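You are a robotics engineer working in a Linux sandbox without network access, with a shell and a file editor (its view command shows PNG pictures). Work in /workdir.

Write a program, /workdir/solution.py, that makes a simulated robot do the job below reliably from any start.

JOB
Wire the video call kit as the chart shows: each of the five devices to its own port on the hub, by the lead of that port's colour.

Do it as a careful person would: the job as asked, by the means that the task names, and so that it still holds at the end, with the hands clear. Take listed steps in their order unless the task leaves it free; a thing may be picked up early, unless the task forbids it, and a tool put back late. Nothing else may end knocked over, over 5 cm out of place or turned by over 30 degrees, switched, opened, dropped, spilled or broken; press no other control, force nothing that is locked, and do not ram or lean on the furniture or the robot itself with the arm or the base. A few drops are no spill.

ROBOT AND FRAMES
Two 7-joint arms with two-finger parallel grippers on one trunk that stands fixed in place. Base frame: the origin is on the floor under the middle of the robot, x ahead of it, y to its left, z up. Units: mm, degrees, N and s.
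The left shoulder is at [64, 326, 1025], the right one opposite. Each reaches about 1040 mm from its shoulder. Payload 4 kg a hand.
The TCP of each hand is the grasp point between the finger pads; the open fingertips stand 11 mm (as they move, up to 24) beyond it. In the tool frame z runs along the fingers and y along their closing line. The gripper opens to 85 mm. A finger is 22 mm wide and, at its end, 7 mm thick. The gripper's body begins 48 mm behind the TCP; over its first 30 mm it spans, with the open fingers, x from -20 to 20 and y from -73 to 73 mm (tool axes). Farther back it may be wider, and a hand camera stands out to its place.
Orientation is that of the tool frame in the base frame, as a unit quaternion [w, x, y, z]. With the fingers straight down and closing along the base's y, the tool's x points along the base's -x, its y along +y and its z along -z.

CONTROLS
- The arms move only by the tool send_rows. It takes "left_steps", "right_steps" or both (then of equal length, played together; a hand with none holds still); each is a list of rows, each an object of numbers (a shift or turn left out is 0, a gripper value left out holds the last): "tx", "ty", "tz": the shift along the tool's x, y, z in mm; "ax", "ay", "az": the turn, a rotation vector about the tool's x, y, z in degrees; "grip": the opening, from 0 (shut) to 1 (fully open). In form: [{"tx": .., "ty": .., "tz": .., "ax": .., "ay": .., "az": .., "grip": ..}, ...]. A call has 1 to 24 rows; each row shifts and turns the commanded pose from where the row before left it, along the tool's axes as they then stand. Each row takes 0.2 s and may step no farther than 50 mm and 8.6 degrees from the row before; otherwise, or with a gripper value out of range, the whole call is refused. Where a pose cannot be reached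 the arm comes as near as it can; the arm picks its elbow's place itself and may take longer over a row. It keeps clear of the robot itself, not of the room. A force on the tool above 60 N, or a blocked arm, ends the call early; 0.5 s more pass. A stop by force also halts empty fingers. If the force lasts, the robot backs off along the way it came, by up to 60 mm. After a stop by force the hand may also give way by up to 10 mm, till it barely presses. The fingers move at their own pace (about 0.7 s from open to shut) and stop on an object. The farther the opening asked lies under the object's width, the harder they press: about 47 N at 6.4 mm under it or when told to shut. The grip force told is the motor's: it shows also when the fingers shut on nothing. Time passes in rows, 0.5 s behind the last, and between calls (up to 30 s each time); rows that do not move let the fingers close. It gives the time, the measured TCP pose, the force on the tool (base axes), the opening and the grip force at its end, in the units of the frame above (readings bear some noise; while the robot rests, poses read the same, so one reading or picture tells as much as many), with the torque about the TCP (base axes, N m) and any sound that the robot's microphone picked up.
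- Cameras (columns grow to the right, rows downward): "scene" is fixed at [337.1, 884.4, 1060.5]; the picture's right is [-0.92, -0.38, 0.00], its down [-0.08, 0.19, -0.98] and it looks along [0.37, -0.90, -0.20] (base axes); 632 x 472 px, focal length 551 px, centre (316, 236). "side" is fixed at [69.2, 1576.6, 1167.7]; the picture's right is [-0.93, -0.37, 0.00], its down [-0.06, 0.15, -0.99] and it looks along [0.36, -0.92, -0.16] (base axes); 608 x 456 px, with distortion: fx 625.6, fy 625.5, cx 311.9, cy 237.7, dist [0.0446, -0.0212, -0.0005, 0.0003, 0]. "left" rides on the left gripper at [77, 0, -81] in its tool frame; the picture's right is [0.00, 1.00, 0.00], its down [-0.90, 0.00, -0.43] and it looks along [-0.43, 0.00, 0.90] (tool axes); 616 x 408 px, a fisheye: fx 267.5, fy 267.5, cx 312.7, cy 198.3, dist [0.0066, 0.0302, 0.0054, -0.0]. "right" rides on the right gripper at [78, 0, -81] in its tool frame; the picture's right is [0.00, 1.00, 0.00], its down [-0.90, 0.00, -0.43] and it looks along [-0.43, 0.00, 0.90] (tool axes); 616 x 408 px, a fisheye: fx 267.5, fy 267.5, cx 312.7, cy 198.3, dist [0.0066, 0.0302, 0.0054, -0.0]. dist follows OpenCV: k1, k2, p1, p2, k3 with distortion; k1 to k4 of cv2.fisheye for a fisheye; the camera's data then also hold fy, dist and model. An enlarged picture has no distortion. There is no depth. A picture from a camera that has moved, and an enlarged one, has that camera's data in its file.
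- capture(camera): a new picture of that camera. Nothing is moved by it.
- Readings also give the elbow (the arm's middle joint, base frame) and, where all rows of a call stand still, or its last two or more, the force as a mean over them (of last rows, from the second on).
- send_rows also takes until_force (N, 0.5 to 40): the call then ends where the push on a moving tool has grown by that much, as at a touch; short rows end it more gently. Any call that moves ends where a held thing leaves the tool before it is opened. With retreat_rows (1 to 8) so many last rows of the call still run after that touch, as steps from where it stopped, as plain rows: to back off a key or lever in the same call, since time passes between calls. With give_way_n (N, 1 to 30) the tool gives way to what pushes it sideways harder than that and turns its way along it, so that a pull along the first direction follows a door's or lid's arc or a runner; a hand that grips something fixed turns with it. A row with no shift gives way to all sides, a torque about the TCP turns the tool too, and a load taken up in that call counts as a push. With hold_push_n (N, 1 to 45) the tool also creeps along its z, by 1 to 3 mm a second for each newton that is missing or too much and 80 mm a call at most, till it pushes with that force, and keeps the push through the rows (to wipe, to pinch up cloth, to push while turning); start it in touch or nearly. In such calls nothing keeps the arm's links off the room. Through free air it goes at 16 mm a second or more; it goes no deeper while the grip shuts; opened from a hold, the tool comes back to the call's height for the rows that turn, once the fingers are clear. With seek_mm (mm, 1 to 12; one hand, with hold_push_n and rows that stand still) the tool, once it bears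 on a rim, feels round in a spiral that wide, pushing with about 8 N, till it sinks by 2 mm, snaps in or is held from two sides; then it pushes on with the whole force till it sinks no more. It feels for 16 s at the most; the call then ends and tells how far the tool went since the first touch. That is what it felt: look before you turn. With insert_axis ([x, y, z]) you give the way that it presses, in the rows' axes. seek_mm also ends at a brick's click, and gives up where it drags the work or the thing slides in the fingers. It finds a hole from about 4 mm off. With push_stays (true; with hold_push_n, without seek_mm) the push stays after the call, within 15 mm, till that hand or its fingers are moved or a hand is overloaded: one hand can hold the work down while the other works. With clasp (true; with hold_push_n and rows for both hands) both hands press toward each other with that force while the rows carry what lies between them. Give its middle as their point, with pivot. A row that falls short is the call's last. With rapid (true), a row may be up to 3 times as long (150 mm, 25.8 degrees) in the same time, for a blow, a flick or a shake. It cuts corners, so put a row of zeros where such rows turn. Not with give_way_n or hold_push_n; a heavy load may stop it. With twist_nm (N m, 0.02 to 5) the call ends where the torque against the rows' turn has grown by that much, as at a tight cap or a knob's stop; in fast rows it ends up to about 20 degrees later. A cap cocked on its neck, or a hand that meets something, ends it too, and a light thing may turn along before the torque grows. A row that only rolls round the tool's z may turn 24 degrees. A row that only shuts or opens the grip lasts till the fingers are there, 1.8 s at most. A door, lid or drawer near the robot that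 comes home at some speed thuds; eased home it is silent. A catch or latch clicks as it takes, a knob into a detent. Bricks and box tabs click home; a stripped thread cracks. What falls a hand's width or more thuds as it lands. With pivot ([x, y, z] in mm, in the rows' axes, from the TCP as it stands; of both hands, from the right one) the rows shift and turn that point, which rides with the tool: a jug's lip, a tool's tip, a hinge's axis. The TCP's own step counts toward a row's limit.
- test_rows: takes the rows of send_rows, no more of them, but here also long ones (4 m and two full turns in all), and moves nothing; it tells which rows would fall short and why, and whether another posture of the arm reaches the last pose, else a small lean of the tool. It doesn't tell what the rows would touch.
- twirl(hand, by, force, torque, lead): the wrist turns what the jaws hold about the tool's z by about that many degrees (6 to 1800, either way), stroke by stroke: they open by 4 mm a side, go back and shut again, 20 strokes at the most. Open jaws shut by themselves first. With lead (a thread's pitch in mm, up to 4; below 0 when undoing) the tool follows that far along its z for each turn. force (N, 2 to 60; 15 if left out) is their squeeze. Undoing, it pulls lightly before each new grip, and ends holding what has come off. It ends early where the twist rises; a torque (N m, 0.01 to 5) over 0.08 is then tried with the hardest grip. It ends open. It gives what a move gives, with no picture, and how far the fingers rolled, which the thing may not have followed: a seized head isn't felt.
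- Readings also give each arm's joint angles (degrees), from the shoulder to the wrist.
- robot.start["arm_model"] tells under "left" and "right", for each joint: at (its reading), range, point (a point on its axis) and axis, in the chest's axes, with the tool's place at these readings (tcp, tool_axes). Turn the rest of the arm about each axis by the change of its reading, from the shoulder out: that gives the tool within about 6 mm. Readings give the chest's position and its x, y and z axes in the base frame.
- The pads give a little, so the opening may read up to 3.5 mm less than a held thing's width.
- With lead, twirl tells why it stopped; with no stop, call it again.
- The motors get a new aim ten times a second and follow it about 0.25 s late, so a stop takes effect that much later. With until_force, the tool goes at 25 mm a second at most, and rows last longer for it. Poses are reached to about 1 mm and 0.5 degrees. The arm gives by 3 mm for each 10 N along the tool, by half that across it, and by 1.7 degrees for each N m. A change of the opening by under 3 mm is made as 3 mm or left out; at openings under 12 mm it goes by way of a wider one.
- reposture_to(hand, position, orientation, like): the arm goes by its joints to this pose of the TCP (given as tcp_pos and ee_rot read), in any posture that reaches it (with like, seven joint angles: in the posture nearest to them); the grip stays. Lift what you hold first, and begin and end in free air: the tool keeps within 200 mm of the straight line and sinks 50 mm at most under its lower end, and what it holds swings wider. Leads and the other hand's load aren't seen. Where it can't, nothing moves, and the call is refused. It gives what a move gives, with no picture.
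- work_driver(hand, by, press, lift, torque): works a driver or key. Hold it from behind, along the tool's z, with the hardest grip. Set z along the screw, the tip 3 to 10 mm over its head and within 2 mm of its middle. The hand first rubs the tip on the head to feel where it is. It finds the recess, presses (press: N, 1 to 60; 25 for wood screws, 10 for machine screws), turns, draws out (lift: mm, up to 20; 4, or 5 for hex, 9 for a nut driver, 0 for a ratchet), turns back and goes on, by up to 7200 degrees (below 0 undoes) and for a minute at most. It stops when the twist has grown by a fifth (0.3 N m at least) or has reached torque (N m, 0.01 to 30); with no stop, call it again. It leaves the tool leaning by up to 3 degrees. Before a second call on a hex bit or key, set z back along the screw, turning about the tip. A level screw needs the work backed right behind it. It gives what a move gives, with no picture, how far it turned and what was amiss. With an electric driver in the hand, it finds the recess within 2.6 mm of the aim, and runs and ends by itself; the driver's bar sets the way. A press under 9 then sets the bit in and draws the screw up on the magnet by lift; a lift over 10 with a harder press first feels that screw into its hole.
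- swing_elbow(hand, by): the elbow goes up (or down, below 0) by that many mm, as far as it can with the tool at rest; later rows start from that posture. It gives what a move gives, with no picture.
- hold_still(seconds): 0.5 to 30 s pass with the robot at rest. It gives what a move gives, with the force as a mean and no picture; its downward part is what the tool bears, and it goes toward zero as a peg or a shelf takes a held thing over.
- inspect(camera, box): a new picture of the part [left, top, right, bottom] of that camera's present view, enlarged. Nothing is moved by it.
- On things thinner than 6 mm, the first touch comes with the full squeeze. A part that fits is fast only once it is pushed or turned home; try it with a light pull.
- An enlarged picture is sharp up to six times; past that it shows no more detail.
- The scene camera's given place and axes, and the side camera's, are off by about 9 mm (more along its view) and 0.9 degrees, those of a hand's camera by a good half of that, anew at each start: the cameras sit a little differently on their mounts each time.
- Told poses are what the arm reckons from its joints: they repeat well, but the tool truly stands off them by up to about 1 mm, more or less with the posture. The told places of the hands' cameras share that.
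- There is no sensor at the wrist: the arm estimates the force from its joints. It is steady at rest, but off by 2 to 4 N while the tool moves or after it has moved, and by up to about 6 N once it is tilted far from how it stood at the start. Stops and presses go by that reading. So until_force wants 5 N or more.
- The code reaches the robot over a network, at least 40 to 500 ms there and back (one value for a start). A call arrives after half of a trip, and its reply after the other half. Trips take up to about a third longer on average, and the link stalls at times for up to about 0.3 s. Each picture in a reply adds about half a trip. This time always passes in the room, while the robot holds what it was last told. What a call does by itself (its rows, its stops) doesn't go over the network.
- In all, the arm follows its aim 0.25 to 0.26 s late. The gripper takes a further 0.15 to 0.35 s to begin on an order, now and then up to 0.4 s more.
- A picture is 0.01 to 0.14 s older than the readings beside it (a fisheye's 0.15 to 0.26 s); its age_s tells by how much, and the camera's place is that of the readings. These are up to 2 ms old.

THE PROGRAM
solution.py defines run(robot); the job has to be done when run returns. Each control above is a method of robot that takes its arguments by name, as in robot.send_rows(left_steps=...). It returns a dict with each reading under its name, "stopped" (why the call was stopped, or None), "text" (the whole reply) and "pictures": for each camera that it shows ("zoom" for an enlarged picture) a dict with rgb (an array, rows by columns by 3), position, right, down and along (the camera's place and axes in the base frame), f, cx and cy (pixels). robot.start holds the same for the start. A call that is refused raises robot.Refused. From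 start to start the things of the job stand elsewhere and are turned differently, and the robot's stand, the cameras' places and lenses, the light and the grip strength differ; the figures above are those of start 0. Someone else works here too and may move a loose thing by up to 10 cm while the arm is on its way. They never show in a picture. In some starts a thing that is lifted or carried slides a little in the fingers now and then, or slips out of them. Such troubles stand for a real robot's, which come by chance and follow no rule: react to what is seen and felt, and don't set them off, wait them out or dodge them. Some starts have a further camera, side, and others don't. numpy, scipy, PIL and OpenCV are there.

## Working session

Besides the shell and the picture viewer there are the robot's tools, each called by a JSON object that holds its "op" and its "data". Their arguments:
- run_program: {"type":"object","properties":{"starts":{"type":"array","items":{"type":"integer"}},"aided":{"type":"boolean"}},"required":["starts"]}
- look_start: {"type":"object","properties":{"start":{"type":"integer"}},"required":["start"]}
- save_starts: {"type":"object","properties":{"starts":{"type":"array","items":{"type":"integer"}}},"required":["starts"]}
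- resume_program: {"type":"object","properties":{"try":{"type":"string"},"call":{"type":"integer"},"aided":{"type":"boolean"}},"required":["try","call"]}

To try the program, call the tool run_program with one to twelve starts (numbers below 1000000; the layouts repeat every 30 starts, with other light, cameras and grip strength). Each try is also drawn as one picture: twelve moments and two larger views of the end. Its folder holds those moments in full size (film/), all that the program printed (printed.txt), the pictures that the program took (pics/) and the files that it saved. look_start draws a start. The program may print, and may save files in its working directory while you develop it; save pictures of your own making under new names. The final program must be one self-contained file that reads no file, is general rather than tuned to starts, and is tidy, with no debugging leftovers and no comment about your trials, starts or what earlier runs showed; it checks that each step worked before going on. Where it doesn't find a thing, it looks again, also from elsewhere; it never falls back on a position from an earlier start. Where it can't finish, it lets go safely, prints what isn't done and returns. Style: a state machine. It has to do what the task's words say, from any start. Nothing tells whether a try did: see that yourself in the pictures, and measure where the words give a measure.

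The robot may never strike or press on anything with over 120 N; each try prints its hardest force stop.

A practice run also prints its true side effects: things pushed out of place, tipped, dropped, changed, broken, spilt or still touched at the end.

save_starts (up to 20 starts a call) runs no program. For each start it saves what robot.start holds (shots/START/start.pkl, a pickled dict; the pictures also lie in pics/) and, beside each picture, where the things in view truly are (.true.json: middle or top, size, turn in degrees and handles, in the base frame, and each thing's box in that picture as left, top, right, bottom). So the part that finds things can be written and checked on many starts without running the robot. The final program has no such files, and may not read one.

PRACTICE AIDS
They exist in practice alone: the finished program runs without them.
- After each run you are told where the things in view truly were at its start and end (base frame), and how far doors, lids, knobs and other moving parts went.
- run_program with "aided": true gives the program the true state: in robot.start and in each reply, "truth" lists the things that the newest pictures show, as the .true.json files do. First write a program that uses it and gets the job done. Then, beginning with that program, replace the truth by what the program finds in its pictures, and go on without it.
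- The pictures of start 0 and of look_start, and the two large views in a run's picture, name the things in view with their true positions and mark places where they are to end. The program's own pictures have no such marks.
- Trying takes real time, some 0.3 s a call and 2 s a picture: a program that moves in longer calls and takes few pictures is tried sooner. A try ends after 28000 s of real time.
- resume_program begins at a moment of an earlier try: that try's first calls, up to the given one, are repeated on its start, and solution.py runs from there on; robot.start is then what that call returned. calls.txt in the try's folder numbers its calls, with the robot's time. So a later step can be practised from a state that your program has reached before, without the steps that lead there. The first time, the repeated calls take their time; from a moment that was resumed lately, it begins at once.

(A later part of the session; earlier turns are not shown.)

```bash
cd /workdir; cat src/p2_kit.py; cat src/p3_vision.py
```

```text
# ---------------------------------------------------------------- finding the ports

Sighting = namedtuple("Sighting", "arm colour middle view corners")
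CORNERS = np.array([[0, 1, 1], [0, -1, 1], [0, -1, -1], [0, 1, -1]]) * [0, *FRAME / 2]
PAD_CORNER = np.array([11.0, 1.7, 7.6])   # in the tool frame, y from the open pad's face


def upright_patch(middle, half_width, half_height, pitch):
    """Points of an upright plane across the robot's view, as rows and columns of a picture."""
    rows, columns = (np.arange(-int(h / pitch), int(h / pitch) + 1) * pitch
                     for h in (half_height, half_width))
    return middle - rows[:, None, None] * Z - columns[None, :, None] * Y


def name_colour(rgb):
    red, green, blue = rgb / max(rgb.max(), 1)
    if min(red, green, blue) > 0.62:
        return "white"
    if min(red, green) > 0.62:
        return "yellow"
    return COLOURS[int(np.argmax(rgb))]


def frame_corners(view, middle):
    """The corners of the frame near this point, from lines through its edges; None if ragged."""
    pitch = 0.15
    light = view.sample(view.rgb, upright_patch(middle, *(FRAME / 2 + 5), pitch)).max(2) ** 2.2
    light = cv2.GaussianBlur(light, (0, 0), 1.5)
    lines = []
    for axis, sign in product((0, 1), (-1, 1)):
        image = light.T if axis else light
        along, across = ((np.arange(n) - (n - 1) / 2) * pitch for n in image.shape)
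        rows = np.abs(along) < FRAME[1 - axis] / 2 - 4
        band = np.abs(across - sign * FRAME[axis] / 2) < 3
        slope = -sign * np.gradient(image, axis=1)[rows][:, band]
        weight = np.maximum(slope - 0.4 * slope.max(1, keepdims=True), 1e-9)
        edge = weight @ across[band] / weight.sum(1)
        good = np.abs(edge - np.median(edge)) < 0.45
        if good.mean() < 0.7:
            return None
        lines.append(np.polyfit(along[rows][good], edge[good], 1))
    corners = []
    for (a, b), (c, d) in ((lines[i], lines[j]) for i, j in ((0, 2), (1, 2), (1, 3), (0, 3))):
        right = (a * d + b) / (1 - a * c)
        corners.append(middle - right * Y - (c * right + d) * Z)
    return np.array(corners)


def find_frames(arm, told, middle):
    """Port frames near the upright plane through this point: bright rings on a dark housing."""
    pitch = 0.5
    view = told.corrected(arm.mount_error)
    points = upright_patch(middle, 280, 80, pitch)
    image = view.sample(view.rgb, points)
    offset = np.abs(upright_patch(np.zeros(3), *(FRAME / 2 + 3), pitch)[..., 1:])
    inside = (offset < FRAME / 2).all(-1)
    ring = inside & (offset > [9.5, 7]).any(-1)
    template = np.where(ring, 1, np.where(inside & (offset > 2.5).any(-1), 0.5, 0))
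    light = np.sqrt(image.max(2).astype(np.float32))
    score = cv2.matchTemplate(light, template.astype(np.float32), cv2.TM_CCOEFF_NORMED)
    peaks = (score > 0.66) & (score == cv2.dilate(score, np.ones((41, 41))))
    height, width = template.shape
    found = []
    for row, column in np.argwhere(peaks):
        centre = points[row + height // 2, column + width // 2]
        corners = frame_corners(view, centre)
        if corners is None or not view.sees(corners, 4).all():
            continue
        size = np.ptp(corners[:, 1:], axis=0) / FRAME
        if np.abs(size - 1).max() < 0.2 and abs(size[0] - size[1]) < 0.12:
            colour = name_colour(np.median(image[row:row + height, column:column + width][ring], 0))
            place = view.position + (corners.mean(0) - view.position) / size.mean()
            found.append(Sighting(arm, colour, place, told, view.project(corners)))
    return found


def find_pads(arm, pose, opening, told):
    """The inner front corners of the open fingers' light side faces, as (tool point, pixel)."""
    pitch = 0.1
    position, axes = pose
    view = told.corrected(arm.mount_error)
    steps = np.arange(-5, 5, pitch)
    marks = []
    for sign in (-1, 1):
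        corner = PAD_CORNER * [1, sign, 1] + sign * opening / 2 * Y

        def profile(start, along, across):
            points = start + steps[:, None, None] * along + across[None]
            values = view.sample(view.rgb, position + points @ axes.T).mean(1).astype(np.float32)
            return np.gradient(cv2.GaussianBlur(values ** 2.2, (1, 0), 0, sigmaY=2) ** (1 / 2.2), axis=0)

        def peak(slope):
            best = steps[np.argmax(slope * np.exp(-0.5 * (steps / 3) ** 2))]
            weight = np.maximum(slope * (np.abs(steps - best) < 1.2), 0) ** 2
            return weight @ steps / (weight.sum() + 1e-9)

        inner = peak(profile(corner, sign * Y, np.outer(np.arange(-24, -6, 0.5), Z)).mean(1))
        found = corner + sign * inner * Y
        front = peak(np.linalg.norm(profile(found, Z, np.outer(sign * np.arange(1.2, 4, 0.1), Y)), axis=1))
        marks.append((corner, view.project(position + axes @ (found + front * Z))))
        log("pad", arm.name[0], "%.2f %.2f" % (inner, front))  #DEV
    return [(arm, told, position + axes @ corner, pixel) for corner, pixel in marks]


def find_hole(view, port):
    """The middle of the port's dark opening, on the plane of its face; None if it doesn't show."""
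    pitch, width = 0.1, SHAPES[port.colour].nose_width
    points = upright_patch(port.place, width / 2 + 5, 9, pitch)
    light = cv2.GaussianBlur(view.sample(view.rgb, points).max(2).astype(np.float32), (0, 0), 1.5)
    offset = np.abs(points - port.place)
    core = (offset[..., 1] < 2.5) & (offset[..., 2] < 2.5)
    dark, bright = np.percentile(light[core], 10), np.percentile(light[offset[..., 1] < 4], 75)
    _, labels, boxes, middles = cv2.connectedComponentsWithStats(
        (light < 0.6 * dark + 0.4 * bright).astype(np.uint8))
    for label in set(labels[core]) - {0}:
        left, top, across, high, _ = boxes[label]
        enclosed = min(left, top) > 0 and left + across < light.shape[1] and top + high < light.shape[0]
        if enclosed and abs(across * pitch - width) < 2 and high * pitch > 2.5:
            return points[0, 0] - pitch * (middles[label][0] * Y + middles[label][1] * Z)
    return None


class Port:
    def __init__(self, colour, place):
        self.colour, self.place, self.wired = colour, place, False


class Kit:
    """The row of ports. Fitting it to what was seen also finds the cameras' mounting errors."""

    def __init__(self, arms, sightings, pads=()):
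        firsts, pictures = [], {}
        for seen in sightings:
            alike = [first.colour == seen.colour and abs(first.middle[1] - seen.middle[1]) < 45
                     for first in firsts]
            if not any(alike):
                firsts.append(seen)
            pictures.setdefault((seen.arm, seen.view), []).append(([*alike, True].index(True), seen.corners))

        def row(values):
            axes = turn(values[12] * Z)
            return axes, values[13] * X + values[14] * Z + np.outer(values[15:], axes[:, 1])

        def misfit(values):
            errors = dict(zip(arms, values[:12].reshape(2, 6)))
            axes, places = row(values)
            parts = [values[:12] / np.tile([5, 5, 5, 0.6, 0.6, 0.6], 2), values[12:13] / 5]
            for (arm, told), frames in pictures.items():
                numbers, pixels = zip(*frames)
                corners = places[list(numbers), None] + CORNERS @ axes.T
                scale = np.linalg.norm(corners - told.position, axis=2, keepdims=True) / told.focal
                gaps = (told.corrected(errors[arm]).project(corners) - pixels) * scale
                common = gaps.mean((0, 1))
                parts += [common / 0.5, (gaps - common).ravel() / 0.4]
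            for arm, told, point, pixel in pads:
                scale = np.linalg.norm(point - told.position) / told.focal
                parts.append((told.corrected(errors[arm]).project(point) - pixel) * scale / 0.15)
            return np.concatenate(parts)

        middles = np.array([first.middle for first in firsts])
        guess = np.r_[arms[0].mount_error, arms[1].mount_error, 0, np.median(middles, 0)[::2], middles[:, 1]]
        fit = least_squares(misfit, guess, loss="soft_l1", f_scale=1.5, max_nfev=40)
        for arm, error in zip(arms, fit.x[:12].reshape(2, 6)):
            arm.mount_error = error
        self.axes, places = row(fit.x)
        self.ports = sorted((Port(first.colour, place) for first, place in zip(firsts, places)),
                            key=lambda port: port.place[1])
        self.inward = self.axes[:, 0]
        self.table = fit.x[14] - PORT_HEIGHT
        log("kit", len(sightings), np.round(fit.x[:15], 2).tolist(), "rms %.2f" % np.std(fit.fun[13:]), [(p.colour[0], round(p.place[1], 1)) for p in self.ports])  #DEV

    @property
    def complete(self):
        return all(len(self.pair(colour)) == 2 for colour in COLOURS)

    def pair(self, colour):
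        return [port for port in self.ports if port.colour == colour]

    def mate(self, port):
        return next(other for other in self.pair(port.colour) if other is not port)

    def cord(self, colour):
        """About how long this lead's cord is."""
        first, second = self.pair(colour)
        return second.place[1] - first.place[1] + SLACK

    def spot(self, gap, y, height=0.0):
        """The point so far in front of the faces and so high over the table."""
        first = self.ports[0].place
        return np.array([*(first + (y - first[1]) * self.axes[:, 1] - gap * self.inward)[:2], self.table + height])

    def gap(self, points):
        return (self.ports[0].place - points) @ self.inward

    def seat(self, port):
        """A plug that is home in this port."""
        return Plug(SHAPES[port.colour], port.place - BODY / 2 * self.inward, self.axes)


# ---------------------------------------------------------------- seeing the leads

# Each lead's log(red / green) and log(blue / green), less those of the table top.
HUES = {"red": (0.70, 0.24), "green": (-0.94, -0.18), "blue": (-0.67, 0.86),
        "yellow": (-0.03, -0.92), "white": (-0.19, 0.28)}
GREY = np.array([-0.2, 0.33])


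def ramp(values, low, high):
    return np.clip((values - low) / (high - low), 0, 1)


def paint(view, bare):
    """Give the view a map for each lead colour, and one of the table, from the table's colour."""
    shade = np.log(cv2.GaussianBlur(view.rgb.astype(np.float32), (0, 0), 0.9) + 10) - bare
    hue, light = shade[..., ::2] - shade[..., 1:2], shade.mean(2)
    view.maps = {"table": ramp(np.linalg.norm(hue, axis=2), 0.2, 0.12)}
    for colour, (u, v) in HUES.items():
        length = np.hypot(u, v)
        along = hue @ np.float32([u, v]) / length
        off = np.abs(hue @ np.float32([-v, u])) / length
        if colour == "white":
            share = (ramp(along, 0.06, 0.27) * ramp(along, 0.62, 0.5) * ramp(off, 0.18, 0.1)
                     * ramp(light, -0.45, -0.1))
        else:
            share = (ramp(along, max(GREY @ (u, v) / length, 0.08), 0.75 * length)
                     * ramp(off - 0.15 * along, 0.16, 0.06))
        view.maps[colour] = share.astype(np.float32)
    return view


def table_colour(view, points):
    """The table top's log colour at these of its points; None if too few of them show it."""
    points = points[view.sees(points, 2)]
    if len(points) < 40:
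        return None
    shade = np.log(view.sample(view.rgb, points[None])[0].astype(np.float32) + 10)
    middle = np.median(shade, 0)
    alike = np.ptp(shade - middle, axis=1) < 0.12
    return np.median(shade[alike], 0) if alike.mean() > 0.55 else None


def covered(views, points, colours=COLOURS):
    """Which of the points lie on a lead of these colours in every view that sees them."""
    seen = np.array([view.sees(points) for view in views])
    found = np.zeros(len(points), bool)
    for colour in colours:
        on = np.array([view.sample(view.maps[colour], points[None])[0] > 0.45 for view in views])
        found |= (on | ~seen).all(0)
    return found & seen.any(0)


def lying(colour):
    """The shapes in which this lead's plug may lie: as it should, or on its narrow side."""
    shape = SHAPES[colour]
    on_side = shape._replace(kind="on side", width=shape.height, height=shape.width)
    return [shape] if shape.kind == "round" else [shape, on_side]


@lru_cache(None)
def hulls(shape):
    """Points on the body and on the strain relief, in the plug's frame."""
    edge = 0.8 if shape.kind == "round" else 1.8
    ring = np.array([[0, np.cos(a), np.sin(a)] for a in np.arange(0.01, 2 * np.pi, np.pi / 12)])
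    normals = np.concatenate([ring * np.cos(a) + X * np.sin(a) for a in (-1.3, -0.7, -0.1, 0.1, 0.7, 1.3)])
    core = np.sign(normals)
    if shape.kind == "round":
        core[:, 1:] = unit(normals[:, 1:])
    body = core * (np.array([BODY, shape.width, shape.height]) / 2 - edge) + edge * normals
    relief = np.concatenate([3.95 * ring - BODY / 2 * X, 2.85 * ring - (BODY / 2 + RELIEF) * X])
    return body, relief


class Plug:
    """A plug's pose, and how well the pictures bear it out (0 to 1)."""

    def __init__(self, shape, position, axes, score=0.0):
        self.shape, self.colour = shape, shape.colour
        self.position, self.axes, self.score = position, axes, score

    def at(self, points):
        return self.position + np.asarray(points, float) @ self.axes.T

    @property
    def tip(self):
        return self.at((BODY / 2 + self.shape.nose) * X)

    @property
    def nose(self):
        """The corners of the nose, whose bare metal looks much like the white lead."""
        half = self.shape.nose_width / 2
        across = ([-2.5, 2.5], [-half, half]) if self.shape.kind == "on side" else ([-half, half], [-2.5, 2.5])
        return self.at(grid([BODY / 2, BODY / 2 + self.shape.nose], *across))

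    @property
    def yaw(self):
        return heading(self.axes[:, 0])

    @property
    def pitch(self):
        return np.degrees(np.arcsin(self.axes[2, 0]))

    def nudged(self, step):
        return Plug(self.shape, self.at(step[:3]), self.axes @ turn(step[3:]))

    def carried(self, position, axes):
        """This plug, given in a tool's frame, in the base frame."""
        return Plug(self.shape, position + axes @ self.position, axes @ self.axes, self.score)

    def held(self, position, axes):
        """This plug in the frame of a tool at this pose."""
        return self.carried(-axes.T @ position, axes.T)

    def outline(self, view):
        """Points of the plug's frame along its outline in the view, and the outward normals."""
        scale = view.focal / ((self.position - view.position) @ view.axes[:, 2])
        parts = []
        for hull in hulls(self.shape):
            pixels = view.project(self.at(hull)).astype(np.float32)
            order = cv2.convexHull(pixels, returnPoints=False)[:, 0]
            order = np.r_[order, order[0]]
            edges = np.diff(pixels[order], axis=0)
            length = np.r_[0, np.cumsum(np.linalg.norm(edges, axis=1))]
            where = np.arange(0, length[-1], scale)
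            points = np.stack([np.interp(where, length, c) for c in hull[order].T], 1)
            normals = unit(edges[np.searchsorted(length, where, "right") - 1][:, ::-1] * [1, -1])
            parts.append((points, normals, pixels[order]))
        (body, body_normals, body_hull), (relief, relief_normals, relief_hull) = parts
        cord = view.silhouette(self.at(grid([-BODY / 2, -BODY / 2 - 2 * RELIEF], [-0.1, 0.1], [0])))

        def clear(points, *silhouettes):
            return ~np.any([view.within(s, self.at(points), 0.8 * scale)
                            for s in (*silhouettes, *view.blind)], 0)

        metal = [view.silhouette(self.nose)] if self.colour == "white" else []
        keep_body = clear(body, relief_hull, cord, *metal)
        keep_relief = clear(relief, body_hull) & (relief[:, 0] > 0.5 - BODY / 2 - RELIEF)
        return (np.r_[body[keep_body], relief[keep_relief]],
                np.r_[body_normals[keep_body], relief_normals[keep_relief]], scale)

    def edges(self, view, reach):
        """For each outline point: how far out the picture's edge lies, and how strong it is."""
        points, normals, scale = self.outline(view)
        inside = view.sees(self.at(points), 3)
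        points, normals = points[inside], normals[inside]
        if not len(points):
            return points, normals, np.zeros(0), np.zeros(0)
        width = max(3, int(6 / scale))
        steps = np.arange(-int(reach * 4) - width, int(reach * 4) + width + 1) / 4
        pixels = view.project(self.at(points))[:, None] + scale * steps[:, None] * normals[:, None]
        profile = cv2.remap(view.maps[self.colour], (pixels - 0.5).astype(np.float32), None,
                            cv2.INTER_LINEAR, borderMode=cv2.BORDER_REPLICATE)
        drop = np.maximum(profile[:, :-2 * width] - profile[:, 2 * width:], 1e-6)
        steps = steps[width:-width]
        best = steps[np.argmax(drop * np.exp(-0.5 * (steps / reach) ** 2), 1)]
        weight = drop * (np.abs(steps - best[:, None]) <= width / 2)
        weight = np.maximum(weight - 0.5 * weight.max(1, keepdims=True), 0)
        return points, normals / scale, weight @ steps / weight.sum(1), drop.max(1)

    def fit(self, views, spread, reaches=(5, 4, 3, 2, 1.5), start=None):
        """The pose that matches the outline best, given this pose as a prior with this spread."""
        plug, trials = start or self, np.eye(6) * 0.1
        for reach in reaches:
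            near = [plug.nudged(step) for step in trials]
            drift = np.r_[(plug.position - self.position) @ self.axes, turn_between(self.axes, plug.axes)]
            rows, gaps = [np.diag(1 / np.array(spread, float))], [-drift / spread]
            for view in views:
                points, normals, gap, strength = plug.edges(view, reach)
                pixels = view.project(plug.at(points))
                slopes = np.stack([((view.project(other.at(points)) - pixels) * normals).sum(1)
                                   for other in near], 1) * 10
                weight = ramp(strength, 0.15, 0.6) / np.hypot(1, 2.5 * gap / reach) / (0.4 * reach + 0.4)
                rows.append(slopes * weight[:, None])
                gaps.append(gap * weight)
            plug = plug.nudged(np.linalg.lstsq(np.concatenate(rows), np.concatenate(gaps), rcond=None)[0])
        plug.scores = [plug.match(view) for view in views]
        plug.score = float(np.mean(plug.scores))
        return plug

    def tail(self, views):
        """How much more of its colour lies behind the body than ahead of it."""
        points = grid(np.arange(19, 31), [-1, 0, 1], [0])
        shares = [view.sample(view.maps[self.colour], self.at([-points, points])).mean(1) for view in views]
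        return float(np.mean(shares, 0) @ [1, -1])

    def match(self, view):
        _, _, gap, strength = self.edges(view, 1.5)
        return float(np.mean(ramp(strength, 0.2, 0.5) * ramp(np.abs(gap), 1.3, 0.6))) if len(gap) > 12 else 0.0


class Chart:
    """A view laid flat on a level plane, a millimetre to the pixel; rows run along x."""

    def __init__(self, view, low, high, height):
        self.view, self.low, self.height = view, np.floor(low), height
        axes = [np.arange(a, b) for a, b in zip(self.low, high)]
        self.points = grid(*axes, [height]).reshape(len(axes[0]), -1, 3)

    def share(self, name):
        return self.view.sample(self.view.maps[name], self.points)


def plug_guesses(view, shape, place):
    """Level poses for a plug that lies about this place, the likeliest first."""
    half = shape.width / 2
    inner = np.r_[grid(np.arange(-13, 14, 3.2), [2 - half, 0, half - 2], [0]), grid(np.arange(-17, -34, -1.5), [0], [0])]
    outer = np.r_[grid(np.arange(-22, 14, 3.2), [-half - 4, half + 4], [0]), grid([20, 22, 24, 26], [-3, 0, 3], [0]),
                  grid([-22, -25], [-6, 6], [0])]
    poses = [Plug(shape, place + turn(yaw * Z)[:, 0] * slide, turn(yaw * Z))
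             for yaw in range(0, 360, 10) for slide in (-8, -4, 0, 4, 8)]
    values = view.sample(view.maps[shape.colour], np.array([pose.at(np.r_[inner, outer]) for pose in poses]))
    merit = values[:, :len(inner)].mean(1) - values[:, len(inner):].mean(1)
    best = poses[np.argmax(merit)]
    opposite = np.array([pose.axes[:, 0] @ best.axes[:, 0] < 0 for pose in poses])
    return best, poses[np.argmax(np.where(opposite, merit, -9))]


def likelihood(plug):
    return plug.score - 0.08 * (plug.shape.kind == "on side")


def find_plugs(views, colour, low, high, table, hidden=()):
    """Loose plugs of this colour on the table between two corners, apart from the hidden ones."""
    height = table + SHAPES[colour].height / 2
    disc = cv2.getStructuringElement(cv2.MORPH_ELLIPSE, (9, 9))
    plugs = []
    for view in views:
        chart = Chart(view, low, high, height)
        share = view.maps[colour].copy()
        for plug in hidden:
            hull = cv2.convexHull(view.project(plug.at(1.2 * hulls(plug.shape)[0])).astype(np.int32))
            cv2.fillConvexPoly(share, hull, 0)
        thick = cv2.erode((view.sample(share, chart.points) > 0.5).astype(np.uint8), disc, borderValue=0)
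        count, _, sizes, middles = cv2.connectedComponentsWithStats(thick)
        for size, (column, row) in zip(sizes[1:, cv2.CC_STAT_AREA], middles[1:]):
            place = chart.points[int(row), int(column)]
            if size < 12 or any(np.linalg.norm(place - p.position) < 12 for p in plugs):
                continue
            seeing = [v for v in views if v.sees(place, 25)]
            if not seeing:
                continue
            fits = []
            for shape in lying(colour):
                if not any(fit.score > 0.85 for fit in fits):
                    both = [guess.fit(seeing, (10, 10, 2.5, 8, 6, 20))
                            for guess in plug_guesses(view, shape, place)]
                    fits.append(max(both, key=lambda p: p.score + 0.5 * p.tail(seeing)))
            plugs += [fit for fit in fits if fit.score > 0.5]
    best = []
    for plug in sorted(plugs, key=likelihood, reverse=True):
        if all(np.linalg.norm(plug.position - other.position) > 13 for other in best):
            best.append(plug)
    return best


def cord_at(views, colour, place):
    """The single straight piece of this cord that lies on the table about here, as a Plug."""
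    points = grid(np.arange(-14, 15), np.arange(-14, 15), [0])
    points = place + points[np.linalg.norm(points, axis=1) < 14]
    points = points[covered(views, points, [colour])]
    if len(points) < 45:
        return None
    _, spread, directions = np.linalg.svd((points - points.mean(0)) / np.sqrt(len(points)), False)
    if spread[0] < 6 or spread[1] > 2:
        return None
    return Plug(Shape(colour, "cord", CORD, CORD, 0, 0), points.mean(0), turn(heading(directions[0]) * Z))
```

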